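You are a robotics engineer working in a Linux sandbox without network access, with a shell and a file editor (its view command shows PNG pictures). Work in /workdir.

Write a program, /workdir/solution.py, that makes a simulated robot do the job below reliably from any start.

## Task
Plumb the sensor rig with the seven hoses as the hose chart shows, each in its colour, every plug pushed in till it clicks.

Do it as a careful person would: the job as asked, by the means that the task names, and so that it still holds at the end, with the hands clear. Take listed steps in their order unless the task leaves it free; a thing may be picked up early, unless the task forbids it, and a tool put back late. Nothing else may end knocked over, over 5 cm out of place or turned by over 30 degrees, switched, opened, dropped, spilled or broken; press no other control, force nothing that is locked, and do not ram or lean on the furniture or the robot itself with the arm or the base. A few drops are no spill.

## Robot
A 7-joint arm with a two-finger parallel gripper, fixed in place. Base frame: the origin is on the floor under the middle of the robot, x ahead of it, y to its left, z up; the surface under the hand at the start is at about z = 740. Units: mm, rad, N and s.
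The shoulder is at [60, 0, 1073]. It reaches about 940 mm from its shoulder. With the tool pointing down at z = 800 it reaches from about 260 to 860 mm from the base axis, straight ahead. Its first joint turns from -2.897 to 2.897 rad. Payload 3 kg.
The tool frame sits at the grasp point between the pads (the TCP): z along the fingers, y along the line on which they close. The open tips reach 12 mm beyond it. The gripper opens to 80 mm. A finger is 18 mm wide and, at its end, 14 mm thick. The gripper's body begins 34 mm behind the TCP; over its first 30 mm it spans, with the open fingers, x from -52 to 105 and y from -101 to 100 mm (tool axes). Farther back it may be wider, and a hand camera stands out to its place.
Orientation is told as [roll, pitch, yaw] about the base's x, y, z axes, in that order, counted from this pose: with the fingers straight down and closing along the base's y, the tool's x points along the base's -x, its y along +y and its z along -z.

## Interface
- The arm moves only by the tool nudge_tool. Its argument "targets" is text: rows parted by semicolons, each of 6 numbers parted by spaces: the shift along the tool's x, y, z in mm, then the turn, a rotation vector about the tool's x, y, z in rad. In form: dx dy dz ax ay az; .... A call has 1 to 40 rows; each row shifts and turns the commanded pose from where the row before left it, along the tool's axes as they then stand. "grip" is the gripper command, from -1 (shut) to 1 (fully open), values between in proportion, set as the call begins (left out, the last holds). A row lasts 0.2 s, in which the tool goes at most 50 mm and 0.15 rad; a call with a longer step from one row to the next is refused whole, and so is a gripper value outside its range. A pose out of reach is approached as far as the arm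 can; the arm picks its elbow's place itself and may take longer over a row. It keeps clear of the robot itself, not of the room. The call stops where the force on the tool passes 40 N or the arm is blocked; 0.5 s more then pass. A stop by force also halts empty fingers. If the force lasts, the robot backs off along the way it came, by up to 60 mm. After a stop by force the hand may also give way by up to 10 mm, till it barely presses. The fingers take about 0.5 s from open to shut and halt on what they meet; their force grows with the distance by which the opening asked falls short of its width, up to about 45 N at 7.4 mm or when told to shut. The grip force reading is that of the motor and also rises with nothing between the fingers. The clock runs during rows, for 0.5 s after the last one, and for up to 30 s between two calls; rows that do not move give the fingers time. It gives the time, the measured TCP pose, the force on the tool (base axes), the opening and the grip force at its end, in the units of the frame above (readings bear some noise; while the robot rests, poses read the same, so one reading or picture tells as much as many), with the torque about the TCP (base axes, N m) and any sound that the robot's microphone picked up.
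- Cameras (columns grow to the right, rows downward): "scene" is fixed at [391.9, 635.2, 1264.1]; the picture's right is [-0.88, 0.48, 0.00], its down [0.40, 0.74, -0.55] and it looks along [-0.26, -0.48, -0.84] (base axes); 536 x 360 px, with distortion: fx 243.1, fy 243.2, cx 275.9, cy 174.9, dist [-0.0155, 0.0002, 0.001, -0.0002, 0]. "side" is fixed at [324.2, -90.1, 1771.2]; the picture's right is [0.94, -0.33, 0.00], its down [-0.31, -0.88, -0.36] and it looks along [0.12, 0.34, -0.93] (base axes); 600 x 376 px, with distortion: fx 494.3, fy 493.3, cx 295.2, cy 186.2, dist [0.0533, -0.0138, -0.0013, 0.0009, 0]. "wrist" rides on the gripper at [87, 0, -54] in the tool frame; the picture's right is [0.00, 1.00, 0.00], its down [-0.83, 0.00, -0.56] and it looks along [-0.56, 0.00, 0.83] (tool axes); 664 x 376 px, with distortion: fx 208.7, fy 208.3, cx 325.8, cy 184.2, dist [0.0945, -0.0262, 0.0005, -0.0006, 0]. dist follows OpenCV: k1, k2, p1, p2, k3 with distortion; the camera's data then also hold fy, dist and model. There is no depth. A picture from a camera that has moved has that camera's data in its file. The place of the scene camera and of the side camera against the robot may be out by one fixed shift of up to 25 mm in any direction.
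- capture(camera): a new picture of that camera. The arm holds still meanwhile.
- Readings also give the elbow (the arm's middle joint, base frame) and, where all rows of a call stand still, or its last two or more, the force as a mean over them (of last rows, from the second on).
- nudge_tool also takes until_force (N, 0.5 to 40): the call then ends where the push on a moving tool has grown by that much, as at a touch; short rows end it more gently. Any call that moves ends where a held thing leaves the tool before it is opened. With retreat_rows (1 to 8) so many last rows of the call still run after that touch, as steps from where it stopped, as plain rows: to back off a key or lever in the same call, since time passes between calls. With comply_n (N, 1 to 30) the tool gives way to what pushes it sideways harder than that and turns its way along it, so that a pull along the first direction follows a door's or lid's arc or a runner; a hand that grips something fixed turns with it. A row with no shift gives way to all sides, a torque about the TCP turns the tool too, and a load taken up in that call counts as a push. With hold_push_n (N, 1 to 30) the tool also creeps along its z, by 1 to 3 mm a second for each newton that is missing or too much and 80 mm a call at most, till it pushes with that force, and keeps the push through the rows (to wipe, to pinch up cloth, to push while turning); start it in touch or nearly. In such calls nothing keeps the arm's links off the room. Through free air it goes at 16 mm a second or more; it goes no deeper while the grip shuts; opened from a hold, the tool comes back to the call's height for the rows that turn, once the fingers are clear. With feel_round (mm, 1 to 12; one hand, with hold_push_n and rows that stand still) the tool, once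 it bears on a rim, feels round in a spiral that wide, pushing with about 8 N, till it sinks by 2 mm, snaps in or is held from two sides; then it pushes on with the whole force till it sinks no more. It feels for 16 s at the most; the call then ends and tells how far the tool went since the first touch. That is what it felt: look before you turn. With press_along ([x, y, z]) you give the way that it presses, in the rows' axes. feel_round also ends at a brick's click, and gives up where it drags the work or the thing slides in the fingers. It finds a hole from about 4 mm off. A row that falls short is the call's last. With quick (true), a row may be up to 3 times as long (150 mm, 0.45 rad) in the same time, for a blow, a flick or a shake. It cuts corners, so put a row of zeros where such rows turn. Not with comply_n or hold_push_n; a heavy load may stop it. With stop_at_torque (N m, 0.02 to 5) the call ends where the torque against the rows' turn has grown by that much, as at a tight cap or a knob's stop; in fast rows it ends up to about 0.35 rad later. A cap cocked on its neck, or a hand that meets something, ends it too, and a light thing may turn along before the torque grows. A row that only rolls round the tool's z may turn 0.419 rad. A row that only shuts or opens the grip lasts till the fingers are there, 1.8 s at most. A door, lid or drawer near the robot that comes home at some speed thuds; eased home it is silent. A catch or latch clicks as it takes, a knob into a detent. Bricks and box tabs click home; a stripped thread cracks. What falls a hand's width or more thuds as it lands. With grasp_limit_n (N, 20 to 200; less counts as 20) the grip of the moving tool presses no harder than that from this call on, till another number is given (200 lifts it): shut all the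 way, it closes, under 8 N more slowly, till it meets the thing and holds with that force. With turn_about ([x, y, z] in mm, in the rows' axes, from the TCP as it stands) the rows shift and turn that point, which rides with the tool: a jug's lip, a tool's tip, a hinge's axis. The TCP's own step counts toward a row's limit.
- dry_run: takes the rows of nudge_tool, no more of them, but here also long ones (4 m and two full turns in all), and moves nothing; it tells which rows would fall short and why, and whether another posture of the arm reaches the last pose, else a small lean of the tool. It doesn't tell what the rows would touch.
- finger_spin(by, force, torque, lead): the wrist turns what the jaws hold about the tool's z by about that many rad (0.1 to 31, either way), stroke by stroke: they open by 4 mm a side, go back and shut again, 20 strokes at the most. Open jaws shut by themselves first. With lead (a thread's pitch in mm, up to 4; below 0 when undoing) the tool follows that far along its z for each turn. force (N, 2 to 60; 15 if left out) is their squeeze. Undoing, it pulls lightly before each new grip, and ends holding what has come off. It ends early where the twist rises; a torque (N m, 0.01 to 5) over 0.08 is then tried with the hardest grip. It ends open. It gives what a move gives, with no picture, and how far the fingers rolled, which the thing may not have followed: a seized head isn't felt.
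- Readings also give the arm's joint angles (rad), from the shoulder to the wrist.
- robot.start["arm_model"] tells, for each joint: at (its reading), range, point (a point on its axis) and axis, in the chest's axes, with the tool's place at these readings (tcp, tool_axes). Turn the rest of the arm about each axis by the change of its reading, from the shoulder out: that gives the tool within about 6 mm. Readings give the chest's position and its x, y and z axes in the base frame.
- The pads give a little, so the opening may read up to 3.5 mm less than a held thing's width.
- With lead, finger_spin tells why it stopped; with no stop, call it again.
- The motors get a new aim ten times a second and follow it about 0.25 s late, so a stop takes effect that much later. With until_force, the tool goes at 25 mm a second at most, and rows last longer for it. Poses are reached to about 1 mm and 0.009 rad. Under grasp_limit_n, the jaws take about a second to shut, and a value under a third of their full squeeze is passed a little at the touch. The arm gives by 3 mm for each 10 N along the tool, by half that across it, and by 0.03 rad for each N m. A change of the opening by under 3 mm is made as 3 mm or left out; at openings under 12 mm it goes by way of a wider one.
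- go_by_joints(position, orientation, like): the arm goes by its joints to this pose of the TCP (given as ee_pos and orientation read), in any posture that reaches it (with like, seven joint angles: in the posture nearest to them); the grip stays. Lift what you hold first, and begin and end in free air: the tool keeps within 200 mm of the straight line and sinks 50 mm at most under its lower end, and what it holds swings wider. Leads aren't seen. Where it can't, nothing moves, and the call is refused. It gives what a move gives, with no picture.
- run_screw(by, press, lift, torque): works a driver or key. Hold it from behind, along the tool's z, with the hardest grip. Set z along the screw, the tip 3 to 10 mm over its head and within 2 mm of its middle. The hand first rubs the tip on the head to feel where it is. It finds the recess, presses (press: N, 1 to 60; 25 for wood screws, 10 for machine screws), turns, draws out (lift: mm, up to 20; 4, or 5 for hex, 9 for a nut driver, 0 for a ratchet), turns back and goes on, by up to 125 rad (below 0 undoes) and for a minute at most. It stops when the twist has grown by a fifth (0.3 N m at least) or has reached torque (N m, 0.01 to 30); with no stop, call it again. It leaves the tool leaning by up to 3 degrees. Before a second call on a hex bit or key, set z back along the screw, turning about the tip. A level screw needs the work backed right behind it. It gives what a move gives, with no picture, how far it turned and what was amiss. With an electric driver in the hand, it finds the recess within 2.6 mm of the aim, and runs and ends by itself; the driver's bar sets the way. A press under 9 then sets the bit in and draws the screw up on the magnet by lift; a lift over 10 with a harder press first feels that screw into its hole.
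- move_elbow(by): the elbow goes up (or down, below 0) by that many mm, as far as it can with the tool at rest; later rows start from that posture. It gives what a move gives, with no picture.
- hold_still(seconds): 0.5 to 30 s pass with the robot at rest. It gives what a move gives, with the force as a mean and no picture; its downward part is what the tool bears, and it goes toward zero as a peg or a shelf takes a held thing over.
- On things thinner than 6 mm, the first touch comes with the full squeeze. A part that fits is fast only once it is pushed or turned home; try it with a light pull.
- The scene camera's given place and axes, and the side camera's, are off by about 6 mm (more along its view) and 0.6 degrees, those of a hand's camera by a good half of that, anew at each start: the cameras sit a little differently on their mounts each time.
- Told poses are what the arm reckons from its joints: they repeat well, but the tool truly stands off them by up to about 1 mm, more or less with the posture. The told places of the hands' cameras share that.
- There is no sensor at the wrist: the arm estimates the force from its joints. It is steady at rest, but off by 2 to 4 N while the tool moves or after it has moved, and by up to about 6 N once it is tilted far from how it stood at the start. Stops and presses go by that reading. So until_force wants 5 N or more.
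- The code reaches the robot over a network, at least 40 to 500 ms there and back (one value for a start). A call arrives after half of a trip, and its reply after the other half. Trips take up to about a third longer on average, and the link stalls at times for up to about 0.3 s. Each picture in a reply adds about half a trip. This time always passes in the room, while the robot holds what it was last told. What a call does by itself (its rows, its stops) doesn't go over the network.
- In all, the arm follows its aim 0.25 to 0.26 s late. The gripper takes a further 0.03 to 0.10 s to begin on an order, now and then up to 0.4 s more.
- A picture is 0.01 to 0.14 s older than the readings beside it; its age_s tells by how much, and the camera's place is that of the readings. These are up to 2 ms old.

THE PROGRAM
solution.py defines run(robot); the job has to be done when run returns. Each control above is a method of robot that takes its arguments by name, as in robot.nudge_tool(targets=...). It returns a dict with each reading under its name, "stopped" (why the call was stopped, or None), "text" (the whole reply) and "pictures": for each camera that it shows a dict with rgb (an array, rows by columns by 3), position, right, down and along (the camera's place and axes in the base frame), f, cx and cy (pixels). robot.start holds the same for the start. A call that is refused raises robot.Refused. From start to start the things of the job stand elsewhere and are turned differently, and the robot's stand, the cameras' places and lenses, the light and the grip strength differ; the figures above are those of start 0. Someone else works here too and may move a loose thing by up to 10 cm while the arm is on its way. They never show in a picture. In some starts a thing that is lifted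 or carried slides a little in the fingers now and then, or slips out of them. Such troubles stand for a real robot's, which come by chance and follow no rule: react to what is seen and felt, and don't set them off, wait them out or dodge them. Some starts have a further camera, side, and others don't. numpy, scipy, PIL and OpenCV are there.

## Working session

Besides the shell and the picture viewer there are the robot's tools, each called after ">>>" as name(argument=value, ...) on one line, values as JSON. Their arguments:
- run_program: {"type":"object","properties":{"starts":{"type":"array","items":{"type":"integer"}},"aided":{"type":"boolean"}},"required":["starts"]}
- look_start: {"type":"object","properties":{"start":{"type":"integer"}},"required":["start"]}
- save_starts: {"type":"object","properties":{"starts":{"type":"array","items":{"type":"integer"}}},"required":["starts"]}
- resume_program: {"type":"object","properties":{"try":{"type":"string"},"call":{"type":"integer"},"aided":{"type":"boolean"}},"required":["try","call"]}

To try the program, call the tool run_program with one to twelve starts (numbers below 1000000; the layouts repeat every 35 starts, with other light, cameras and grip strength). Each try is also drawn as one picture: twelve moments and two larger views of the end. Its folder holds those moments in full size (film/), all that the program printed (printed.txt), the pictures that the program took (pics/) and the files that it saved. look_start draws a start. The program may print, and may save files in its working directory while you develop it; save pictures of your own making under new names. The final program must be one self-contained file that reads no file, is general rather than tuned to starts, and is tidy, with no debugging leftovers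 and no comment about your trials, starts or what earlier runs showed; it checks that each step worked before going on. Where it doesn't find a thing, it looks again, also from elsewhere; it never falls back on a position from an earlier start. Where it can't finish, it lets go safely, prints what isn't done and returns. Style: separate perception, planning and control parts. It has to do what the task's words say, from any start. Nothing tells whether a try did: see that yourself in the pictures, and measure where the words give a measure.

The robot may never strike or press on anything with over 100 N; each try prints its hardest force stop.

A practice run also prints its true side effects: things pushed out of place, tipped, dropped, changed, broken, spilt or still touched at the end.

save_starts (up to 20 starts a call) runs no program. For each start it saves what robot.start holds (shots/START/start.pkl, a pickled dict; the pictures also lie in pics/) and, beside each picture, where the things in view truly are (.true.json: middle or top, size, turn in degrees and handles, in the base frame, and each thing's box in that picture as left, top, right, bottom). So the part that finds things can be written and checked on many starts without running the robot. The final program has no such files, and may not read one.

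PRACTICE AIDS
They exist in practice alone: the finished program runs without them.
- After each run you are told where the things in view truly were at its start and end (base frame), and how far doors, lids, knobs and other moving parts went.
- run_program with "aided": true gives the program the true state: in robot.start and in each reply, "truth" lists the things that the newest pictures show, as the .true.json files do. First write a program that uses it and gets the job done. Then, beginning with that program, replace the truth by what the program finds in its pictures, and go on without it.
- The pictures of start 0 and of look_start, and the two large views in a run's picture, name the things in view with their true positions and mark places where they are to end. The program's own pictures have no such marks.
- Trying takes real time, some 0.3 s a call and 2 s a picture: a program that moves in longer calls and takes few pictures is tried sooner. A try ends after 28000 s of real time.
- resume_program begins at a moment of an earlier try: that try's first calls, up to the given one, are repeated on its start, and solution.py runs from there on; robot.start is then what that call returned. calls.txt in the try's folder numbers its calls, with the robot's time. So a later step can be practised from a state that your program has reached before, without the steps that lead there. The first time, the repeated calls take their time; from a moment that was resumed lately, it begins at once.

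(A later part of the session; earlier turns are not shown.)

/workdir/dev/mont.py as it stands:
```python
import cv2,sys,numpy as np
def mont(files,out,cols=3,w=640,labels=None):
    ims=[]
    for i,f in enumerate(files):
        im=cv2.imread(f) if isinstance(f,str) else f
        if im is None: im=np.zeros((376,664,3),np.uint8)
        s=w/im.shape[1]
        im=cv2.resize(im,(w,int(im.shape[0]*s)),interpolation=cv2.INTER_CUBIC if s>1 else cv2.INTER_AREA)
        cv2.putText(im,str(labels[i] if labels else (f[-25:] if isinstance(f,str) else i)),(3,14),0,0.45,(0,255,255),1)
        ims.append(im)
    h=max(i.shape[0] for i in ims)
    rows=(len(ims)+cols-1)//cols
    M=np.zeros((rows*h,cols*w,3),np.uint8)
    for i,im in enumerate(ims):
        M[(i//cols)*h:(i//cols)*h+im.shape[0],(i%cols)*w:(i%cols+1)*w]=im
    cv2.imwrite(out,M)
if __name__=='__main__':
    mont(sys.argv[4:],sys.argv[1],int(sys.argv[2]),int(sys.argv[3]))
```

>>> run_program(starts=[66,69,88,63,65,35,36,37,38,39,40,41], aided=true)

```text
start 66: the program ran to its end; ended at 1354 s after 857 calls; force stops 0; side effects: none; picture: runs/032_start66/film.png
truly, at the start (base frame, mm): red hose middle [205.0, 539.0, 751.0]; red hose plug middle [245.0, 454.0, 754.0], turned 37.0 degrees; red hose plug middle [275.0, 477.0, 754.0], turned -143.0 degrees; white hose middle [783.0, 124.0, 751.0]; white hose plug middle [707.0, 180.0, 754.0], turned -138.0 degrees; white hose plug middle [736.0, 206.0, 754.0], turned 41.0 degrees; white hose middle [715.0, 64.0, 751.0]; white hose plug middle [640.0, 121.0, 754.0], turned -138.0 degrees; white hose plug middle [668.0, 146.0, 754.0], turned 41.0 degrees; white hose middle [648.0, 5.0, 751.0]; white hose plug middle [572.0,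 61.0, 754.0], turned -138.0 degrees; white hose plug middle [601.0, 87.0, 754.0], turned 41.0 degrees; yellow hose middle [147.0, 495.0, 751.0]; yellow hose plug middle [188.0, 410.0, 754.0], turned -141.0 degrees; yellow hose plug middle [218.0, 433.0, 754.0], turned -142.0 degrees; green hose middle [320.0, 625.0, 751.0]
truly, at the end (base frame, mm): red hose middle [495.0, 314.0, 829.0]; red hose plug middle [436.0, 395.0, 805.0], turned -168.0 degrees; red hose plug middle [551.0, 216.0, 796.0], turned 166.0 degrees; white hose middle [588.0, 291.0, 823.0]; white hose plug middle [595.0, 292.0, 809.0], turned 165.0 degrees; white hose plug middle [561.0, 343.0, 809.0], turned 111.0 degrees; white hose middle [528.0, 293.0, 806.0]; white hose plug middle [622.0, 252.0, 810.0], turned 159.0 degrees; white hose plug middle [431.0, 346.0, 806.0], turned 114.0 degrees; white hose middle [515.0, 455.0, 875.0]; white hose plug middle [534.0, 384.0, 809.0], turned -41.0 degrees; white hose plug middle [495.0, 443.0, 819.0], turned -92.0 degrees; yellow hose middle [447.0, 280.0, 817.0]; yellow hose plug middle [471.0, 230.0, 795.0], turned -25.0 degrees; yellow hose plug middle [478.0, 332.0, 805.0], turned -101.0 degrees; green hose middle [435.0, 275.0, 841.0]
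red hose 1-B: there is no room beside the port
seated 1234ABCDEFGHPV

start 69: the program ran to its end; ended at 1612 s after 951 calls; force stops 0; side effects: none; picture: runs/032_start69/film.png
truly, at the start (base frame, mm): red hose middle [282.0, 414.0, 751.0]; red hose plug middle [327.0, 331.0, 754.0], turned 40.0 degrees; red hose plug middle [356.0, 355.0, 754.0], turned -140.0 degrees; white hose middle [847.0, -1.0, 751.0]; white hose plug middle [771.0, 53.0, 754.0], turned -136.0 degrees; white hose plug middle [798.0, 79.0, 754.0], turned 43.0 degrees; white hose middle [781.0, -63.0, 751.0]; white hose plug middle [705.0, -8.0, 754.0], turned -136.0 degrees; white hose plug middle [733.0, 18.0, 754.0], turned 43.0 degrees; white hose middle [715.0, -124.0, 751.0]; white hose plug middle [639.0, -70.0, 754.0], turned -136.0 degrees; white hose plug middle [667.0, -44.0, 754.0], turned 43.0 degrees; yellow hose middle [227.0, 367.0, 751.0]; yellow hose plug middle [271.0, 285.0, 754.0], turned -138.0 degrees; yellow hose plug middle [301.0, 309.0, 754.0], turned -139.0 degrees; green hose middle [393.0, 506.0, 751.0]
truly, at the end (base frame, mm): red hose middle [587.0, 193.0, 841.0]; red hose plug middle [500.0, 249.0, 807.0], turned 145.0 degrees; red hose plug middle [680.0, 134.0, 796.0], turned 166.0 degrees; white hose middle [638.0, 222.0, 811.0]; white hose plug middle [688.0, 222.0, 809.0], turned 132.0 degrees; white hose plug middle [634.0, 254.0, 810.0], turned 158.0 degrees; white hose middle [631.0, 188.0, 812.0]; white hose plug middle [728.0, 197.0, 810.0], turned -173.0 degrees; white hose plug middle [516.0, 202.0, 806.0], turned 99.0 degrees; white hose middle [516.0, 290.0, 855.0]; white hose plug middle [533.0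, 317.0, 820.0], turned 5.0 degrees; white hose plug middle [594.0, 280.0, 811.0], turned -135.0 degrees; yellow hose middle [569.0, 139.0, 840.0]; yellow hose plug middle [565.0, 210.0, 806.0], turned -78.0 degrees; yellow hose plug middle [601.0, 114.0, 795.0], turned -7.0 degrees; green hose middle [551.0, 139.0, 841.0]
white hose F-G: the port's hole was not found
white hose H-V: the plug cannot be reached
white hose H-V: the plug cannot be reached
white hose H-V: the plug cannot be reached
seated 1234ABCDEFGHPV

start 88: the program ran to its end; ended at 2351 s after 1468 calls; force stops 0; side effects: none; picture: runs/032_start88/film.png
truly, at the start (base frame, mm): red hose middle [216.0, 448.0, 751.0]; red hose plug middle [262.0, 366.0, 754.0], turned 41.0 degrees; red hose plug middle [291.0, 391.0, 754.0], turned -138.0 degrees; white hose middle [794.0, 70.0, 751.0]; white hose plug middle [715.0, 122.0, 754.0], turned -135.0 degrees; white hose plug middle [742.0, 149.0, 754.0], turned 44.0 degrees; white hose middle [729.0, 7.0, 751.0]; white hose plug middle [651.0, 59.0, 754.0], turned -135.0 degrees; white hose plug middle [678.0, 86.0, 754.0], turned 44.0 degrees; white hose middle [665.0, -56.0, 751.0]; white hose plug middle [587.0, -4.0, 754.0], turned -135.0 degrees; white hose plug middle [614.0, 23.0, 754.0], turned 44.0 degrees; yellow hose middle [162.0, 400.0, 751.0]; yellow hose plug middle [208.0, 319.0, 754.0], turned -137.0 degrees; yellow hose plug middle [237.0, 344.0, 754.0], turned -137.0 degrees; green hose middle [324.0, 543.0, 751.0]
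truly, at the end (base frame, mm): red hose middle [542.0, 285.0, 831.0]; red hose plug middle [456.0, 346.0, 805.0], turned 172.0 degrees; red hose plug middle [615.0, 205.0, 797.0], turned 164.0 degrees; white hose middle [616.0, 277.0, 810.0]; white hose plug middle [637.0, 290.0, 811.0], turned -161.0 degrees; white hose plug middle [590.0, 330.0, 810.0], turned 148.0 degrees; white hose middle [684.0, 213.0, 777.0]; white hose plug middle [672.0, 260.0, 815.0], turned -157.0 degrees; white hose plug middle [805.0, 197.0, 747.0], turned -95.0 degrees; white hose middle [534.0, 431.0, 855.0]; white hose plug middle [554.0, 362.0, 810.0], turned -53.0 degrees; white hose plug middle [500.0, 407.0, 820.0], turned -88.0 degrees; yellow hose middle [568.0, 253.0, 838.0]; yellow hose plug middle [535.0, 197.0, 795.0], turned 4.0 degrees; yellow hose plug middle [514.0, 296.0, 805.0], turned 1.0 degrees; green hose middle [483.0, 233.0, 832.0]
white hose F-G: the grasp missed the barrel
white hose F-G: the grasp missed the barrel
white hose F-G: the grasp missed the barrel
white hose F-G: something lies over the plug
white hose F-G: something lies over the plug
white hose F-G: something lies over the plug
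white hose H-V: the grasp missed the barrel
white hose H-V: the grasp missed the barrel
white hose H-V: the grasp missed the barrel
white hose H-V: the plug in port H did not come out
white hose H-V: the grasp missed the barrel
white hose H-V: the grasp missed the barrel
white hose H-V: the plug in port H did not come out
white hose H-V: something lies over the plug
white hose H-V: the grasp missed the barrel
blue hose 4-A: something lies over the plug
white hose H-V: something lies over the plug
white hose H-V: the grasp missed the barrel
white hose H-V: something lies over the plug
white hose H-V: the plug in port H did not come out
white hose H-V: something lies over the plug
not done: the white hose from H to V
seated 1234ABCDEFGHP

start 63: the program ran to its end; ended at 1208 s after 766 calls; force stops 0; side effects: none; picture: runs/032_start63/film.png
truly, at the start (base frame, mm): red hose middle [259.0, 457.0, 751.0]; red hose plug middle [312.0, 379.0, 754.0], turned 45.0 degrees; red hose plug middle [338.0, 407.0, 754.0], turned -134.0 degrees; white hose middle [842.0, 54.0, 751.0]; white hose plug middle [765.0, 108.0, 754.0], turned -136.0 degrees; white hose plug middle [793.0, 134.0, 754.0], turned 43.0 degrees; white hose middle [776.0, -8.0, 751.0]; white hose plug middle [699.0, 47.0, 754.0], turned -136.0 degrees; white hose plug middle [727.0, 73.0, 754.0], turned 43.0 degrees; white hose middle [710.0, -69.0, 751.0]; white hose plug middle [633.0, -15.0, 754.0], turned -136.0 degrees; white hose plug middle [661.0, 11.0, 754.0], turned 43.0 degrees; yellow hose middle [209.0, 405.0, 751.0]; yellow hose plug middle [262.0, 328.0, 754.0], turned -133.0 degrees; yellow hose plug middle [288.0, 355.0, 754.0], turned -133.0 degrees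; green hose middle [360.0, 560.0, 751.0]
truly, at the end (base frame, mm): red hose middle [549.0, 229.0, 836.0]; red hose plug middle [478.0, 310.0, 806.0], turned 180.0 degrees; red hose plug middle [612.0, 145.0, 796.0], turned 158.0 degrees; white hose middle [677.0, 259.0, 850.0]; white hose plug middle [647.0, 226.0, 809.0], turned -163.0 degrees; white hose plug middle [607.0, 274.0, 810.0], turned 120.0 degrees; white hose middle [577.0, 214.0, 819.0]; white hose plug middle [678.0, 190.0, 809.0], turned -161.0 degrees; white hose plug middle [478.0, 261.0, 806.0], turned 99.0 degrees; white hose middle [554.0, 381.0, 868.0]; white hose plug middle [577.0, 311.0, 810.0], turned -62.0 degrees; white hose plug middle [530.0, 364.0, 820.0], turned -83.0 degrees; yellow hose middle [491.0, 206.0, 818.0]; yellow hose plug middle [532.0, 151.0, 796.0], turned -12.0 degrees; yellow hose plug middle [526.0, 253.0, 806.0], turned -154.0 degrees; green hose middle [493.0, 192.0, 838.0]
seated 1234ABCDEFGHPV

start 65: the program ran to its end; ended at 1405 s after 723 calls; force stops 1, the hardest at 40 N; side effects: none; picture: runs/032_start65/film.png
truly, at the start (base frame, mm): red hose middle [277.0, 403.0, 751.0]; red hose plug middle [323.0, 321.0, 754.0], turned 40.0 degrees; red hose plug middle [352.0, 346.0, 754.0], turned -139.0 degrees; white hose middle [843.0, -17.0, 751.0]; white hose plug middle [768.0, 39.0, 754.0], turned -138.0 degrees; white hose plug middle [797.0, 65.0, 754.0], turned 41.0 degrees; white hose middle [776.0, -77.0, 751.0]; white hose plug middle [701.0, -20.0, 754.0], turned -138.0 degrees; white hose plug middle [729.0, 5.0, 754.0], turned 41.0 degrees; white hose middle [709.0, -136.0, 751.0]; white hose plug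 middle [633.0, -80.0, 754.0], turned -138.0 degrees; white hose plug middle [662.0, -55.0, 754.0], turned 41.0 degrees; yellow hose middle [223.0, 356.0, 751.0]; yellow hose plug middle [269.0, 274.0, 754.0], turned -137.0 degrees; yellow hose plug middle [298.0, 299.0, 754.0], turned -138.0 degrees; green hose middle [386.0, 497.0, 751.0]
truly, at the end (base frame, mm): red hose middle [562.0, 173.0, 820.0]; red hose plug middle [487.0, 246.0, 805.0], turned 152.0 degrees; red hose plug middle [643.0, 101.0, 795.0], turned 174.0 degrees; white hose middle [687.0, 228.0, 833.0]; white hose plug middle [666.0, 186.0, 809.0], turned -143.0 degrees; white hose plug middle [621.0, 228.0, 809.0], turned 132.0 degrees; white hose middle [600.0, 153.0, 828.0]; white hose plug middle [702.0, 154.0, 809.0], turned -151.0 degrees; white hose plug middle [494.0, 197.0, 805.0], turned 95.0 degrees; white hose middle [547.0, 322.0, 877.0]; white hose plug middle [585.0, 260.0, 811.0], turned -32.0 degrees; white hose plug middle [532.0, 307.0, 820.0], turned -89.0 degrees; yellow hose middle [593.0, 151.0, 823.0]; yellow hose plug middle [563.0, 95.0, 795.0], turned -15.0 degrees; yellow hose plug middle [544.0, 195.0, 807.0], turned -27.0 degrees; green hose middle [519.0, 130.0, 837.0]
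seated 1234ABCDEFGHPV

start 35: the program ran to its end; ended at 1542 s after 786 calls; force stops 0; side effects: none; picture: runs/032_start35/film.png
truly, at the start (base frame, mm): red hose middle [288.0, 388.0, 751.0]; red hose plug middle [340.0, 309.0, 754.0], turned 45.0 degrees; red hose plug middle [367.0, 336.0, 754.0], turned -135.0 degrees; white hose middle [829.0, -22.0, 751.0]; white hose plug middle [756.0, 37.0, 754.0], turned -140.0 degrees; white hose plug middle [785.0, 61.0, 754.0], turned 39.0 degrees; white hose middle [759.0, -79.0, 751.0]; white hose plug middle [686.0, -20.0, 754.0], turned -140.0 degrees; white hose plug middle [716.0, 4.0, 754.0], turned 39.0 degrees; white hose middle [690.0, -136.0, 751.0]; white hose plug middle [617.0, -77.0, 754.0], turned -140.0 degrees; white hose plug middle [646.0, -53.0, 754.0], turned 39.0 degrees; yellow hose middle [237.0, 336.0, 751.0]; yellow hose plug middle [289.0, 258.0, 754.0], turned -133.0 degrees; yellow hose plug middle [316.0, 285.0, 754.0], turned -134.0 degrees; green hose middle [390.0, 489.0, 751.0]
truly, at the end (base frame, mm): red hose middle [543.0, 190.0, 825.0]; red hose plug middle [474.0, 274.0, 805.0], turned 134.0 degrees; red hose plug middle [623.0, 122.0, 797.0], turned 168.0 degrees; white hose middle [671.0, 238.0, 824.0]; white hose plug middle [650.0, 205.0, 811.0], turned -171.0 degrees; white hose plug middle [606.0, 249.0, 810.0], turned 122.0 degrees; white hose middle [579.0, 179.0, 819.0]; white hose plug middle [684.0, 172.0, 809.0], turned -160.0 degrees; white hose plug middle [478.0, 225.0, 807.0], turned 91.0 degrees; white hose middle [504.0, 289.0, 856.0]; white hose plug middle [522.0, 333.0, 820.0], turned 59.0 degrees; white hose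 plug middle [572.0, 283.0, 811.0], turned -145.0 degrees; yellow hose middle [576.0, 173.0, 821.0]; yellow hose plug middle [542.0, 120.0, 797.0], turned -19.0 degrees; yellow hose plug middle [528.0, 221.0, 806.0], turned -16.0 degrees; green hose middle [496.0, 156.0, 841.0]
blue hose 4-A: the grasp missed the barrel
seated 1234ABCDEFGHPV

start 36: the program ran to its end; ended at 1562 s after 824 calls; force stops 0; side effects: none; picture: runs/032_start36/film.png
truly, at the start (base frame, mm): red hose middle [419.0, 182.0, 751.0]; red hose plug middle [387.0, 94.0, 754.0], turned -9.0 degrees; red hose plug middle [425.0, 88.0, 754.0], turned 172.0 degrees; white hose middle [522.0, -503.0, 751.0]; white hose plug middle [507.0, -411.0, 754.0], turned 178.0 degrees; white hose plug middle [545.0, -412.0, 754.0], turned -3.0 degrees; white hose middle [432.0, -499.0, 751.0]; white hose plug middle [417.0, -407.0, 754.0], turned 178.0 degrees; white hose plug middle [455.0, -408.0, 754.0], turned -3.0 degrees; white hose middle [342.0, -495.0, 751.0]; white hose plug middle [327.0, -402.0, 754.0], turned 178.0 degrees; white hose plug middle [365.0, -404.0, 754.0], turned -3.0 degrees; yellow hose middle [348.0, 192.0, 751.0]; yellow hose plug middle [316.0, 104.0, 754.0], turned 174.0 degrees; yellow hose plug middle [354.0, 99.0, 754.0], turned 173.0 degrees; green hose middle [562.0, 161.0, 751.0]
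truly, at the end (base frame, mm): red hose middle [499.0, -187.0, 820.0]; red hose plug middle [486.0, -80.0, 805.0], turned 98.0 degrees; red hose plug middle [509.0, -291.0, 796.0], turned 135.0 degrees; white hose middle [618.0, -218.0, 825.0]; white hose plug middle [582.0, -243.0, 810.0], turned 152.0 degrees; white hose plug middle [574.0, -181.0, 810.0], turned 84.0 degrees; white hose middle [522.0, -206.0, 814.0]; white hose plug middle [588.0, -290.0, 809.0], turned 127.0 degrees; white hose plug middle [459.0, -121.0, 807.0], turned 73.0 degrees; white hose middle [529.0, -67.0, 858.0]; white hose plug middle [560.0, -64.0, 820.0], turned -57.0 degrees; white hose plug middle [569.0, -134.0, 809.0], turned 173.0 degrees; yellow hose middle [506.0, -220.0, 824.0]; yellow hose plug middle [445.0, -243.0, 796.0], turned -53.0 degrees; yellow hose plug middle [496.0, -155.0, 806.0], turned -57.0 degrees; green hose middle [433.0, -187.0, 838.0]
white hose F-G: the grasp missed the barrel
blue hose 4-A: something lies over the plug
seated 1234ABCDEFGHPV

start 37: the program ran to its end; ended at 1159 s after 710 calls; force stops 0; side effects: none; picture: runs/032_start37/film.png
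truly, at the start (base frame, mm): red hose middle [266.0, 410.0, 751.0]; red hose plug middle [319.0, 333.0, 754.0], turned 46.0 degrees; red hose plug middle [345.0, 360.0, 754.0], turned -134.0 degrees; white hose middle [827.0, 50.0, 751.0]; white hose plug middle [745.0, 96.0, 754.0], turned -130.0 degrees; white hose plug middle [770.0, 124.0, 754.0], turned 49.0 degrees; white hose middle [768.0, -18.0, 751.0]; white hose plug middle [686.0, 28.0, 754.0], turned -130.0 degrees; white hose plug middle [711.0, 56.0, 754.0], turned 49.0 degrees; white hose middle [709.0, -86.0, 751.0]; white hose plug middle [627.0, -40.0, 754.0], turned -130.0 degrees; white hose plug middle [652.0, -12.0, 754.0], turned 49.0 degrees; yellow hose middle [216.0, 358.0, 751.0]; yellow hose plug middle [269.0, 281.0, 754.0], turned -132.0 degrees; yellow hose plug middle [295.0, 308.0, 754.0], turned -133.0 degrees; green hose middle [366.0, 514.0, 751.0]
truly, at the end (base frame, mm): red hose middle [530.0, 194.0, 820.0]; red hose plug middle [457.0, 271.0, 805.0], turned 135.0 degrees; red hose plug middle [605.0, 119.0, 796.0], turned 178.0 degrees; white hose middle [658.0, 240.0, 832.0]; white hose plug middle [633.0, 202.0, 811.0], turned -154.0 degrees; white hose plug middle [589.0, 246.0, 811.0], turned 123.0 degrees; white hose middle [560.0, 189.0, 820.0]; white hose plug middle [666.0, 169.0, 810.0], turned -145.0 degrees; white hose plug middle [461.0, 222.0, 805.0], turned 111.0 degrees; white hose middle [507.0, 337.0, 876.0]; white hose plug middle [555.0, 280.0, 810.0], turned -31.0 degrees; white hose plug middle [504.0, 330.0, 820.0], turned -72.0 degrees; yellow hose middle [557.0, 173.0, 824.0]; yellow hose plug middle [524.0, 117.0, 795.0], turned -23.0 degrees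; yellow hose plug middle [510.0, 218.0, 806.0], turned -18.0 degrees; green hose middle [481.0, 155.0, 838.0]
seated 1234ABCDEFGHPV

start 38: the program ran to its end; ended at 1213 s after 760 calls; force stops 0; side effects: none; picture: runs/032_start38/film.png
truly, at the start (base frame, mm): red hose middle [588.0, 252.0, 751.0]; red hose plug middle [564.0, 161.0, 754.0], turned -3.0 degrees; red hose plug middle [602.0, 159.0, 754.0], turned 178.0 degrees; white hose middle [703.0, -443.0, 751.0]; white hose plug middle [683.0, -351.0, 754.0], turned -179.0 degrees; white hose plug middle [721.0, -350.0, 754.0], turned 0.0 degrees; white hose middle [613.0, -443.0, 751.0]; white hose plug middle [593.0, -351.0, 754.0], turned -179.0 degrees; white hose plug middle [631.0, -351.0, 754.0], turned 0.0 degrees; white hose middle [523.0, -444.0, 751.0]; white hose plug middle [503.0, -352.0, 754.0], turned -179.0 degrees; white hose plug middle [541.0, -352.0, 754.0], turned 0.0 degrees; yellow hose middle [515.0, 255.0, 751.0]; yellow hose plug middle [493.0, 164.0, 754.0], turned 179.0 degrees; yellow hose plug middle [530.0, 163.0, 754.0], turned 179.0 degrees; green hose middle [731.0, 245.0, 751.0]
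truly, at the end (base frame, mm): red hose middle [645.0, -109.0, 821.0]; red hose plug middle [635.0, -4.0, 805.0], turned 99.0 degrees; red hose plug middle [656.0, -215.0, 796.0], turned 125.0 degrees; white hose middle [765.0, -141.0, 822.0]; white hose plug middle [730.0, -167.0, 810.0], turned 155.0 degrees; white hose plug middle [723.0, -106.0, 810.0], turned 82.0 degrees; white hose middle [669.0, -132.0, 811.0]; white hose plug middle [736.0, -215.0, 810.0], turned 131.0 degrees; white hose plug middle [608.0, -45.0, 805.0], turned 70.0 degrees; white hose middle [674.0, 5.0, 865.0]; white hose plug middle [709.0, 12.0, 819.0], turned -41.0 degrees; white hose plug middle [718.0, -58.0, 810.0], turned -164.0 degrees; yellow hose middle [654.0, -145.0, 826.0]; yellow hose plug middle [593.0, -166.0, 796.0], turned -62.0 degrees; yellow hose plug middle [644.0, -79.0, 805.0], turned -55.0 degrees; green hose middle [572.0, -110.0, 839.0]
seated 1234ABCDEFGHPV

start 39: the program ran to its end; ended at 1527 s after 873 calls; force stops 0; side effects: none; picture: runs/032_start39/film.png
truly, at the start (base frame, mm): red hose middle [293.0, 384.0, 751.0]; red hose plug middle [338.0, 302.0, 754.0], turned 40.0 degrees; red hose plug middle [367.0, 326.0, 754.0], turned -139.0 degrees; white hose middle [845.0, -36.0, 751.0]; white hose plug middle [769.0, 21.0, 754.0], turned -138.0 degrees; white hose plug middle [798.0, 46.0, 754.0], turned 41.0 degrees; white hose middle [777.0, -95.0, 751.0]; white hose plug middle [702.0, -39.0, 754.0], turned -138.0 degrees; white hose plug middle [730.0, -14.0, 754.0], turned 41.0 degrees; white hose middle [710.0, -155.0, 751.0]; white hose plug middle [634.0, -99.0, 754.0], turned -138.0 degrees; white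 hose plug middle [663.0, -73.0, 754.0], turned 41.0 degrees; yellow hose middle [238.0, 336.0, 751.0]; yellow hose plug middle [284.0, 255.0, 754.0], turned -138.0 degrees; yellow hose plug middle [313.0, 279.0, 754.0], turned -138.0 degrees; green hose middle [402.0, 477.0, 751.0]
truly, at the end (base frame, mm): red hose middle [559.0, 172.0, 835.0]; red hose plug middle [475.0, 226.0, 806.0], turned 150.0 degrees; red hose plug middle [647.0, 102.0, 796.0], turned 166.0 degrees; white hose middle [670.0, 223.0, 824.0]; white hose plug middle [661.0, 189.0, 810.0], turned -160.0 degrees; white hose plug middle [610.0, 224.0, 810.0], turned 132.0 degrees; white hose middle [594.0, 166.0, 810.0]; white hose plug middle [700.0, 161.0, 810.0], turned -178.0 degrees; white hose plug middle [488.0, 178.0, 806.0], turned 121.0 degrees; white hose middle [494.0, 270.0, 860.0]; white hose plug middle [512.0, 292.0, 820.0], turned -20.0 degrees; white hose plug middle [570.0, 251.0, 809.0], turned -136.0 degrees; yellow hose middle [595.0, 143.0, 839.0]; yellow hose plug middle [569.0, 86.0, 797.0], turned -11.0 degrees; yellow hose plug middle [538.0, 182.0, 806.0], turned -5.0 degrees; green hose middle [518.0, 111.0, 837.0]
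blue hose 4-A: the grasp missed the barrel
seated 1234ABCDEFGHPV

start 40: the program ran to its end; ended at 1455 s after 792 calls; force stops 0; side effects: none; picture: runs/032_start40/film.png
truly, at the start (base frame, mm): red hose middle [439.0, 204.0, 751.0]; red hose plug middle [413.0, 114.0, 754.0], turned -5.0 degrees; red hose plug middle [451.0, 111.0, 754.0], turned 176.0 degrees; white hose middle [536.0, -476.0, 751.0]; white hose plug middle [517.0, -384.0, 754.0], turned -179.0 degrees; white hose plug middle [555.0, -384.0, 754.0], turned 0.0 degrees; white hose middle [446.0, -476.0, 751.0]; white hose plug middle [427.0, -384.0, 754.0], turned -179.0 degrees; white hose plug middle [465.0, -384.0, 754.0], turned 0.0 degrees; white hose middle [356.0, -476.0, 751.0]; white hose plug middle [337.0, -384.0, 754.0], turned -179.0 degrees; white hose plug middle [375.0, -384.0, 754.0], turned 0.0 degrees; yellow hose middle [367.0, 210.0, 751.0]; yellow hose plug middle [341.0, 120.0, 754.0], turned 177.0 degrees; yellow hose plug middle [379.0, 117.0, 754.0], turned 177.0 degrees; green hose middle [583.0, 192.0, 751.0]
truly, at the end (base frame, mm): red hose middle [467.0, -169.0, 830.0]; red hose plug middle [485.0, -62.0, 805.0], turned 83.0 degrees; red hose plug middle [482.0, -275.0, 795.0], turned 136.0 degrees; white hose middle [601.0, -228.0, 832.0]; white hose plug middle [561.0, -235.0, 809.0], turned 155.0 degrees; white hose plug middle [560.0, -173.0, 809.0], turned 84.0 degrees; white hose middle [499.0, -200.0, 820.0]; white hose plug middle [561.0, -283.0, 809.0], turned 160.0 degrees; white hose plug middle [453.0, -100.0, 805.0], turned 73.0 degrees; white hose middle [598.0, -64.0, 859.0]; white hose plug middle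 [560.0, -125.0, 809.0], turned -99.0 degrees; white hose plug middle [559.0, -54.0, 819.0], turned -129.0 degrees; yellow hose middle [426.0, -156.0, 818.0]; yellow hose plug middle [424.0, -219.0, 795.0], turned -65.0 degrees; yellow hose plug middle [485.0, -138.0, 806.0], turned -172.0 degrees; green hose middle [421.0, -163.0, 838.0]
white hose H-V: the grasp missed the barrel
blue hose 4-A: something lies over the plug
seated 1234ABCDEFGHPV

start 41: the program ran to its end; ended at 1248 s after 746 calls; force stops 0; side effects: none; picture: runs/032_start41/film.png
truly, at the start (base frame, mm): red hose middle [197.0, 479.0, 751.0]; red hose plug middle [245.0, 398.0, 754.0], turned 42.0 degrees; red hose plug middle [273.0, 424.0, 754.0], turned -137.0 degrees; white hose middle [767.0, 65.0, 751.0]; white hose plug middle [690.0, 119.0, 754.0], turned -136.0 degrees; white hose plug middle [717.0, 145.0, 754.0], turned 43.0 degrees; white hose middle [702.0, 4.0, 751.0]; white hose plug middle [624.0, 57.0, 754.0], turned -136.0 degrees; white hose plug middle [652.0, 83.0, 754.0], turned 43.0 degrees; white hose middle [636.0, -58.0, 751.0]; white hose plug middle [559.0, -5.0, 754.0], turned -136.0 degrees; white hose plug middle [587.0, 22.0, 754.0], turned 43.0 degrees; yellow hose middle [144.0, 429.0, 751.0]; yellow hose plug middle [192.0, 349.0, 754.0], turned -136.0 degrees; yellow hose plug middle [220.0, 375.0, 754.0], turned -136.0 degrees; green hose middle [304.0, 575.0, 751.0]
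truly, at the end (base frame, mm): red hose middle [486.0, 216.0, 837.0]; red hose plug middle [412.0, 294.0, 805.0], turned 148.0 degrees; red hose plug middle [563.0, 143.0, 795.0], turned 164.0 degrees; white hose middle [604.0, 264.0, 819.0]; white hose plug middle [590.0, 227.0, 810.0], turned -166.0 degrees; white hose plug middle [545.0, 270.0, 810.0], turned 123.0 degrees; white hose middle [525.0, 217.0, 816.0]; white hose plug middle [624.0, 194.0, 810.0], turned 174.0 degrees; white hose plug middle [418.0, 244.0, 805.0], turned 112.0 degrees; white hose middle [483.0, 372.0, 869.0]; white hose plug middle [511.0, 304.0, 809.0], turned -34.0 degrees; white hose plug middle [459.0, 353.0, 820.0], turned -74.0 degrees; yellow hose middle [454.0, 193.0, 843.0]; yellow hose plug middle [483.0, 140.0, 796.0], turned -26.0 degrees; yellow hose plug middle [467.0, 241.0, 807.0], turned -99.0 degrees; green hose middle [440.0, 180.0, 845.0]
blue hose 4-A: something lies over the plug
seated 1234ABCDEFGHPV
```

```bash
cd /workdir; ls runs | tail -14; cat dev/sm.py dev/lg.sh; for s in 88; do python3 dev/sm.py 032_start$s; done
```

```text
030_start55
031_start31
032_start35
032_start36
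032_start37
032_start38
032_start39
032_start40
032_start41
032_start63
032_start65
032_start66
032_start69
032_start88
import sys,re
# sm.py RUN [from to]: one line per insertion
run=sys.argv[1]; a,b=[float(x) for x in (sys.argv[2:]+['0','1e9'][len(sys.argv)-2:])]
out=[]; dry=0
for l in open('/workdir/runs/%s/log.txt'%run):
    m=re.match(r' *([\d.]+) +(.*)',l)
    if not m or not a<=float(m[1])<=b: continue
    t,x='%.0f'%float(m[1]),re.sub(r' +',' ',m[2]).replace('[ ','[').replace(' -> ',' ').strip(); w=x.split()[0]
    tilt=(re.findall(r'tilt (\d+)',x) or [''])[0]; tilt=tilt and ' t'+tilt
    if w in('pic','loose_plugs','elbow','Traceback','unfold') or x.startswith(('>> lay','>> carry','>> plug_next','plug_next T','pick Plug','seat None','set_down None','inspect lost set()')): continue
    if w=='dry': dry+=1; continue
    if dry: out.append(' (dry%d)'%dry); dry=0
    if w=='measure': out.append('\n%s %s%s'%(t,re.sub(r'measure Plug\((.*? r-?\d+).*',r'\1',x).replace(' r0','').replace(' r-0',''),''.join('(%s)'%r for r in re.findall(r'rise (\d+)',x) if int(r)>1)))
    elif w=='held': out.append(' '+re.sub(r'held slide (\S+) y \S+ score (\S+) .*',r'p\1',x))
    elif x.startswith('>> insert'): out.append(' >%s'%re.sub(r'>> insert \[(\w).*\] (h\d+ t-?\d+).*call (\d+).*',r'\1 \2 #\3',x))
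    elif w=='sight': out.append(' |%s'%re.sub(r'sight slide (\S+) y \S+ score (\S+) port (\S+) .*pic (\d+)',lambda m:'s%s/%s%s k%s'%(m[1],m[2],'' if float(m[3])>.7 else ' p'+m[3],m[4]),x))
    elif w=='turn_upright': out.append(' u'+tilt.strip())
    elif w=='find_hole': out.append(' f%s'%re.sub(r'find_hole (?:None )?(.*) ball.*',r'\1',x))
    elif w=='regrip': out.append(' R'+tilt.strip())
    elif w=='stand_over': out.append(' ~'+tilt.strip())
    elif w=='push': out.append(' %s%d%s'%('OK' if 'True' in x else 'NO',x.count('@'),tilt if 'False' in x else ''))
    else: out.append('\n   %s %s'%(t,x[:125]))
print(run+''.join(out))
# lg.sh RUN from to [width]
awk -v a=${2:-0} -v b=${3:-99999} '$1+0>=a && $1+0<=b' /workdir/runs/$1/log.txt | grep -v "^ *[0-9.]*    pic" | sed 's/ -> / /; s/  */ /g; s/\[ /[/g' | cut -c1-${4:-190}
032_start88
64 [22 -305 19] h85 p-0.7 >G h139 t20 #54
   96 rig moved [1. -6.7 0. ] 0.34 |s0.0/0.23 k18 ut5 f-0.6 1.8 NO7 t6 Rt5 OK5
159 [89 -374 13] h260 r18
   170 pick TROUBLE the grasp missed the barrel Pose([90 -367 37] h260 t-63)
   189 rig moved [-0.9 5.8 0. ] -0.65
204 [111 -366 6] h283 r11(4)
   213 sweep_clear [11.1 23.5 0. ]
   217 pick TROUBLE the grasp missed the barrel Pose([135 -353 28] h283 t-57)
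252 [119 -361 6] h276 r12(3)
   261 sweep_clear [14.1 21.8 0. ]
   266 pick TROUBLE the grasp missed the barrel Pose([137 -353 27] h276 t-57)
   302 draw_out True true [0.1 -1.2 22. ] hand [-1.3 -2.9 15.2] tilt 0 F [0.2 0.4 -1.1]
   302 unplug None >G h129 t20 #202 |s2.4/0.42 k42 ut2 f1.3 2.7 OK5
378 [119 -352 7] h285 r14(5)
   382 caught Pose([117 -345 32] h285 t-59) F [-1.3 -1.5 4. ]
   382 pick TROUBLE something lies over the plug Pose([117 -345 32] h285 t-59)
415 [121 -352 7] h287 r17(5)
   418 caught Pose([118 -344 35] h287 t-61) F [-2.7 -2. 5.4]
   418 pick TROUBLE something lies over the plug Pose([118 -344 35] h287 t-61)
453 [122 -351 6] h289 r15(5)
   456 caught Pose([120 -345 34] h289 t-60) F [-0.5 -1.2 1.6]
   456 pick TROUBLE something lies over the plug Pose([120 -345 34] h289 t-60)
   492 draw_out True true [-0.5 1.7 23. ] hand [-3. -2.1 13.5] tilt 2 F [-1.6 1.9 -0.6]
   492 unplug None >G h129 t20 #316
   519 rig moved [0.1 -5.9 0. ] 0.76 |s0.3/0.41 k66 ut1 f1.0 1.6 OK7
572 [43 -333 14] h250 r11 p-5.9 p-0.8 >F h138 t20 #366 |s-1.6/0.45 k75 ut1 f0.4 1.4 NO7 t4 Rt4 OK6
667 [-64 -290 13] h86 p-1.9 >H h138 t20 #423 |s-0.6/0.30 k83 ut4 f0.6 1.2 NO7 t2 Rt2 OK9
770 [73 -417 14] h261 r17
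   781 pick TROUBLE the grasp missed the barrel Pose([74 -409 36] h261 t-62)
815 [79 -418 14] h264 r20
   826 pick TROUBLE the grasp missed the barrel Pose([80 -410 39] h264 t-65)
859 [87 -408 13] h274 r15
   871 pick TROUBLE the grasp missed the barrel Pose([86 -400 35] h274 t-60)
   914 draw_out False true [1.7 2. 12. ] hand [0.5 -2.5 12.5] tilt 2 F [6.4 2.5 -10.5]
   914 unplug TROUBLE the plug in port H did not come out Pose([104 -180 83] h138 t20)
947 [90 -394 12] h276 r14
   959 pick TROUBLE the grasp missed the barrel Pose([89 -387 34] h276 t-60)
994 [95 -393 12] h279 r13
   1005 pick TROUBLE the grasp missed the barrel Pose([95 -386 33] h279 t-58)
   1046 draw_out False true [2.7 1.8 13. ] hand [0.4 -2.1 13. ] tilt 4 F [6.1 4.8 -2.4]
   1046 unplug TROUBLE the plug in port H did not come out Pose([103 -180 84] h138 t20)
   1064 rig moved [-0.1 5.5 0. ] -0.95
1078 [110 -383 7] h291 r14(5)
   1082 caught Pose([108 -377 32] h291 t-59) F [-1.4 -0.4 3.1]
   1082 pick TROUBLE something lies over the plug Pose([108 -377 32] h291 t-59)
1116 [111 -383 7] h291 r15(6)
   1125 sweep_clear [7.9 24.8 0. ]
   1130 pick TROUBLE the grasp missed the barrel Pose([133 -366 33] h291 t-61)
1175 [39 186 13] h262 p-1.6 >A h129 t20 #756 |s-2.1/0.49 k147 u f0.0 2.7 OK5
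1270 [71 -367 10] h291
   1273 #795 Pose([67 -370 41] h290 t-46) F [-0.3, 0.4, 0.8] 26.6 stopped in row 7: the arm was blocked (forearm on something outside
   1273 caught Pose([67 -370 41] h290 t-46) F [-0.3 0.4 0.8]
   1273 pick TROUBLE something lies over the plug Pose([67 -370 41] h290 t-46)
1308 [70 -369 13] h291 p-0.2 >4 h129 t20 #828 |s-0.7/0.58 k162 u f0.0 2.6 OK4
1387 [-140 215 12] h262 p-1.4 >C h119 t20 #877 |s-1.4/0.52 k170 ut1 f0.2 1.7 OK7
1476 [7 -334 15] h253 r-5(16) p-3.2 p-2.7 p-2.6 >2 h99 t20 #931 |s-2.8/0.55 k180 ut1 f-0.2 3.1 OK5
1560 [-69 204 12] h262 p-1.9 >1 h289 t20 #979
   1592 rig moved [4. 5. -0.] 0.53 |s-1.7/0.60 k188 ut1 f0.5 0.8 0.1 2.2 OK6
1654 [-86 253 19] h103 r-3(2) p-0.4 >B h259 t20 #1032 |s-0.3/0.53 p0.00 k196 ut2 f0.0 2.0 OK6
1738 [68 179 13] h262 p-1.6 >3 h279 t20 #1083 |s-1.7/0.49 k204 u f0.2 1.5 OK6
   1814 truth [] pic 206
   1821 truth [] pic 209
   1830 truth [] pic 212
   1841 truth [] pic 215
1862 [-72 267 20] h83 r-7 p-0.6 >D h269 t20 #1165 |s-0.4/0.56 p0.00 k224 u f-0.1 2.3 OK5
1945 [-125 -288 12] h85 p-1.7 >P h229 t20 #1213 |s-1.7/0.26 k232 ut2 f-0.5 2.4 OK6
2034 [35 262 18] h111 p-0.3 >E h199 t20 #1257 |s-0.3/0.40 k240 ut4 f-0.5 2.4 NO7 t6 Rt6 OK11
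   2121 rig moved [-3. -4. -0.] 0.00
2138 [118 -362 6] h299 r12(5)
   2139 #1319 Pose([120 -354 66] h302 t-46) F [0.5, -0.4, -0.8] 26.9 stopped in row 2: the arm was blocked (forearm on something outs
   2139 caught Pose([120 -354 66] h302 t-46) F [0.5 -0.4 -0.8]
   2139 pick TROUBLE something lies over the plug Pose([120 -354 66] h302 t-46)
2173 [117 -363 5] h300 r8(5)
   2182 sweep_clear [3.9 25.7 0. ]
   2188 pick TROUBLE the grasp missed the barrel Pose([138 -344 27] h300 t-54)
2224 [140 -350 6] h301 r14(5)
   2228 caught Pose([137 -345 32] h301 t-59) F [0.7 -0.2 1.4]
   2228 pick TROUBLE something lies over the plug Pose([137 -345 32] h301 t-59)
   2270 draw_out False true [60.5 149.4 16. ] hand [1.4 -2.4 14. ] tilt 1 F [2.2 -4.9 14.7]
   2270 unplug TROUBLE the plug in port H did not come out Pose([102 -183 89] h139 t20)
   2307 rig moved [2.2 -2.7 -0. ] 0.00
2323 [138 -325 5] h301 r18
   2326 caught Pose([134 -320 50] h301 t-57) F [2.3 -0.5 3.7]
   2326 pick TROUBLE something lies over the plug Pose([134 -320 50] h301 t-57)
```

```bash
cd /workdir; sh dev/lg.sh 032_start88 0 300 230; cat dev/lib.py dev/crop.py
```

```text
 21.6 loose_plugs [Plug([-67 204 6] h263 r-0)]
 21.6 loose_plugs [Plug([-141 214 6] h264 r-0) Plug([-102 209 6] h263 r-0)]
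 21.6 loose_plugs []
 21.6 loose_plugs [Plug([111 172 14] h263 r-0)]
 42.3 loose_plugs [Plug([-157 -292 14] h85 r0) Plug([59 -309 14] h86 r0) Plug([-120 -293 14] h72 r0) Plug([22 -307 14] h83 r0) Plug([-31 -301 14] h88 r0) Plug([-68 -299 14] h83 r0)]
 42.3 >> plug_next [white] call 31 q [0.1 0.8 -0.1 1.1 0. 1.4 -0.1] skew 0.05
 54.1 loose_plugs [Plug([-119 -292 14] h89 r0) Plug([22 -309 14] h85 r0) Plug([61 -311 14] h85 r0) Plug([-30 -304 14] h86 r0) Plug([-159 -290 6] h84 r0) Plug([-68 -301 14] h86 r0)]
 64.4 measure Plug([22 -305 19] h85 r0) true d [-0.1 -0. -5.1] rise 0 side 0.57 pic 14
 71.8 held slide -0.7 y -1.3 score 0.30 pic 15 hand [-4.3 -1.4 13.1] lean 30
 71.8 pick Plug([22 -305 19] h85 r0)
 71.8 >> lay_out [Ins(Pose([124 -151 79] h139 t20)) Plug([49 -348 14] h255 r0)] call 49 q [0.1 1. -0.1 1.3 0.5 1.3 0.6] skew 0.07
 95.7 >> insert [G Ins(Pose([124 -151 79] h139 t20))] call 54 q [0.6 0.5 -0.1 2. -0.2 0.3 0.5] skew 0.08
 95.7 rig moved [1. -6.7 0. ] 0.34
 100.2 sight slide 0.0 y -1.4 score 0.23 port 0.89 [-0.1 -2.1 0. ] pic 18
 109.0 turn_upright None Hold([-5.7 -1.4 13. ] 71) ball [-10.2 -2.3 6.7] true [-12. -1.1 23. ] hand [-6.8 -2.6 16.7] tilt 5 F [0.7 0.4 -1.7] 
 118.2 find_hole None -0.6 1.8 ball [-0.1 -2.1 1.5] true [-1.8 -0.8 18. ] hand [-6.8 -2.6 16.4] tilt 6 F [-0.5 -0.7 0.3] 
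 127.3 push False ball [0.7 -2.6 -2. ] true [-1.8 -0.8 15. ] hand [-7.3 -3.2 16.2] tilt 6 F [-2.1 1.7 6.4] 8@30 13@30 18@29 20@29 23@29 21@27 6@28
 131.2 regrip None ball [0.2 -4.3 -5.2] true [-0.8 -1. 15. ] hand [-2.9 -3.3 10.9] tilt 5 F [0.2 0.3 -1.7] 
 137.9 push True ball [0.2 -3.9 -9.8] true [-0.8 -1. 11. ] hand [-3.3 -2.9 10.5] tilt 4 F [-1.9 1.4 4.7] 8@24 15@24 19@24 20@21 5@20
 137.9 seat None
 146.5 >> plug_next [white] call 89 q [0.6 0.3 -0.1 2.1 -0.2 0.5 0.4] skew 0.09
 150.4 loose_plugs [Plug([90 -374 14] h264 r-0) Plug([-27 -299 14] h85 r0) Plug([-67 -297 6] h80 r0)]
 159.3 measure Plug([89 -374 13] h260 r18) true d [-1.6 -1.9 1.7] rise 0 side 0.92 pic 22
 170.0 pick TROUBLE the grasp missed the barrel Pose([90 -367 37] h260 t-63)
 170.0 plug_next TROUBLE the grasp missed the barrel Pose([90 -367 37] h260 t-63)
 182.5 unfold None
 189.4 rig moved [-0.9 5.8 0. ] -0.65
 189.4 inspect lost set() pic 25
 189.4 >> plug_next [white] call 120 q [0.2 0.5 0.2 1.5 -0.1 1.3 0.1] skew 0.20
 193.7 loose_plugs [Plug([113 -367 6] h284 r-0) Plug([-28 -302 14] h87 r0)]
 203.7 measure Plug([111 -366 6] h283 r11) true d [-0.9 -2.5 0.9] rise 4 side 1.16 pic 29
 212.6 sweep_clear [11.1 23.5 0. ]
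 217.3 pick TROUBLE the grasp missed the barrel Pose([135 -353 28] h283 t-57)
 217.3 plug_next TROUBLE the grasp missed the barrel Pose([135 -353 28] h283 t-57)
 230.9 unfold None
 237.2 inspect lost set() pic 32
 237.2 >> plug_next [white] call 154 q [0.3 0.5 0.2 1.5 -0.1 1.3 0. ] skew 0.16
 242.1 loose_plugs [Plug([121 -363 6] h278 r-0) Plug([-28 -303 14] h89 r0)]
 252.1 measure Plug([119 -361 6] h276 r12) true d [-1. -2.3 1.2] rise 3 side 1.07 pic 36
 260.8 sweep_clear [14.1 21.8 0. ]
 265.6 pick TROUBLE the grasp missed the barrel Pose([137 -353 27] h276 t-57)
 265.6 plug_next TROUBLE the grasp missed the barrel Pose([137 -353 27] h276 t-57)
 279.0 unfold None
 286.1 inspect lost set() pic 39
import sys,pickle,glob,json,time; sys.path.insert(0,'/workdir/dev')
for f in ('a_head','b_see','c_plan','d_arm','e_job'): exec(open('/workdir/src/%s.py'%f).read())
from mont import mont
def bgr(x): return np.ascontiguousarray(x[:,:,::-1])
_C=np.column_stack([[0,1,0],[-0.83,0,-0.56],[-0.56,0,0.83]]); _C=_C/np.linalg.norm(_C,axis=0)
def pic(run,n):
    f='/workdir/runs/%s/pics/%03d_wrist'%(run,n); p=json.load(open(f+'.json')); p['rgb']=bgr(cv2.imread(f+'.png')); return p
def pics(run): return sorted({0}|{int(f.split('/')[-1][:-10]) for f in glob.glob('/workdir/runs/%s/pics/*_wrist.png'%run)})
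def pose_of(p):
    T=np.column_stack([p[k] for k in ('right','down','along')])@_C.T
    return Pose(np.array(p['position'])-T@CAMERA,np.arctan2(T[0,1],-T[1,1]),np.arctan2(-T[2,0],-T[2,2]))
def calib(run):
    V=[View(pic(run,n)) for n in pics(run)[1:5]]; rig=max((find_rig(v) for v in V[:2]),key=lambda f:f[0])[1]
    rig,e,n=fit_rig(V,rig,np.zeros(6),True); return rig,e,colour_gains(V,rig)
np.set_printoptions(precision=1,suppress=True,linewidth=200)
def dec(x):
    if isinstance(x,tuple) and len(x)==2 and isinstance(x[0],str) and isinstance(x[1],dict):
        o=object.__new__(globals()[x[0]]); o.__dict__.update({k:dec(v) for k,v in x[1].items()}); return o
    if isinstance(x,list): return [dec(y) for y in x]
    if isinstance(x,dict): return {k:dec(v) for k,v in x.items()}
    return x
def state(run,call,tag): return dec(pickle.load(open('/workdir/runs/%s/state_%04d_%s.pkl'%(run,call,tag),'rb')))
import os
if os.path.exists('/workdir/view/a.png'): os.remove('/workdir/view/a.png')
import sys,cv2,numpy as np,glob
# crop.py run x0 y0 x1 y1 scale cols n n n
run=sys.argv[1]; x0,y0,x1,y1=map(int,sys.argv[2:6]); sc=float(sys.argv[6]); cols=int(sys.argv[7]); T=[]
for n in sys.argv[8:]:
    r=run
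    if ':' in n: r,n=n.split(':')
    F=sorted(glob.glob('/workdir/runs/%s/pics/*_wrist.png'%r),key=lambda f:int(f.split('/')[-1][:-10])); f=F[int(n)-(not F[0].endswith('/000_wrist.png'))]
    t=cv2.resize(cv2.imread(f)[y0:y1,x0:x1],None,fx=sc,fy=sc,interpolation=cv2.INTER_CUBIC); cv2.putText(t,n,(2,12),0,0.45,(0,255,255)); T.append(t)
while len(T)%cols: T.append(T[0]*0)
cv2.imwrite('/workdir/view/a.png',np.vstack([np.hstack(T[i:i+cols]) for i in range(0,len(T),cols)]))
```

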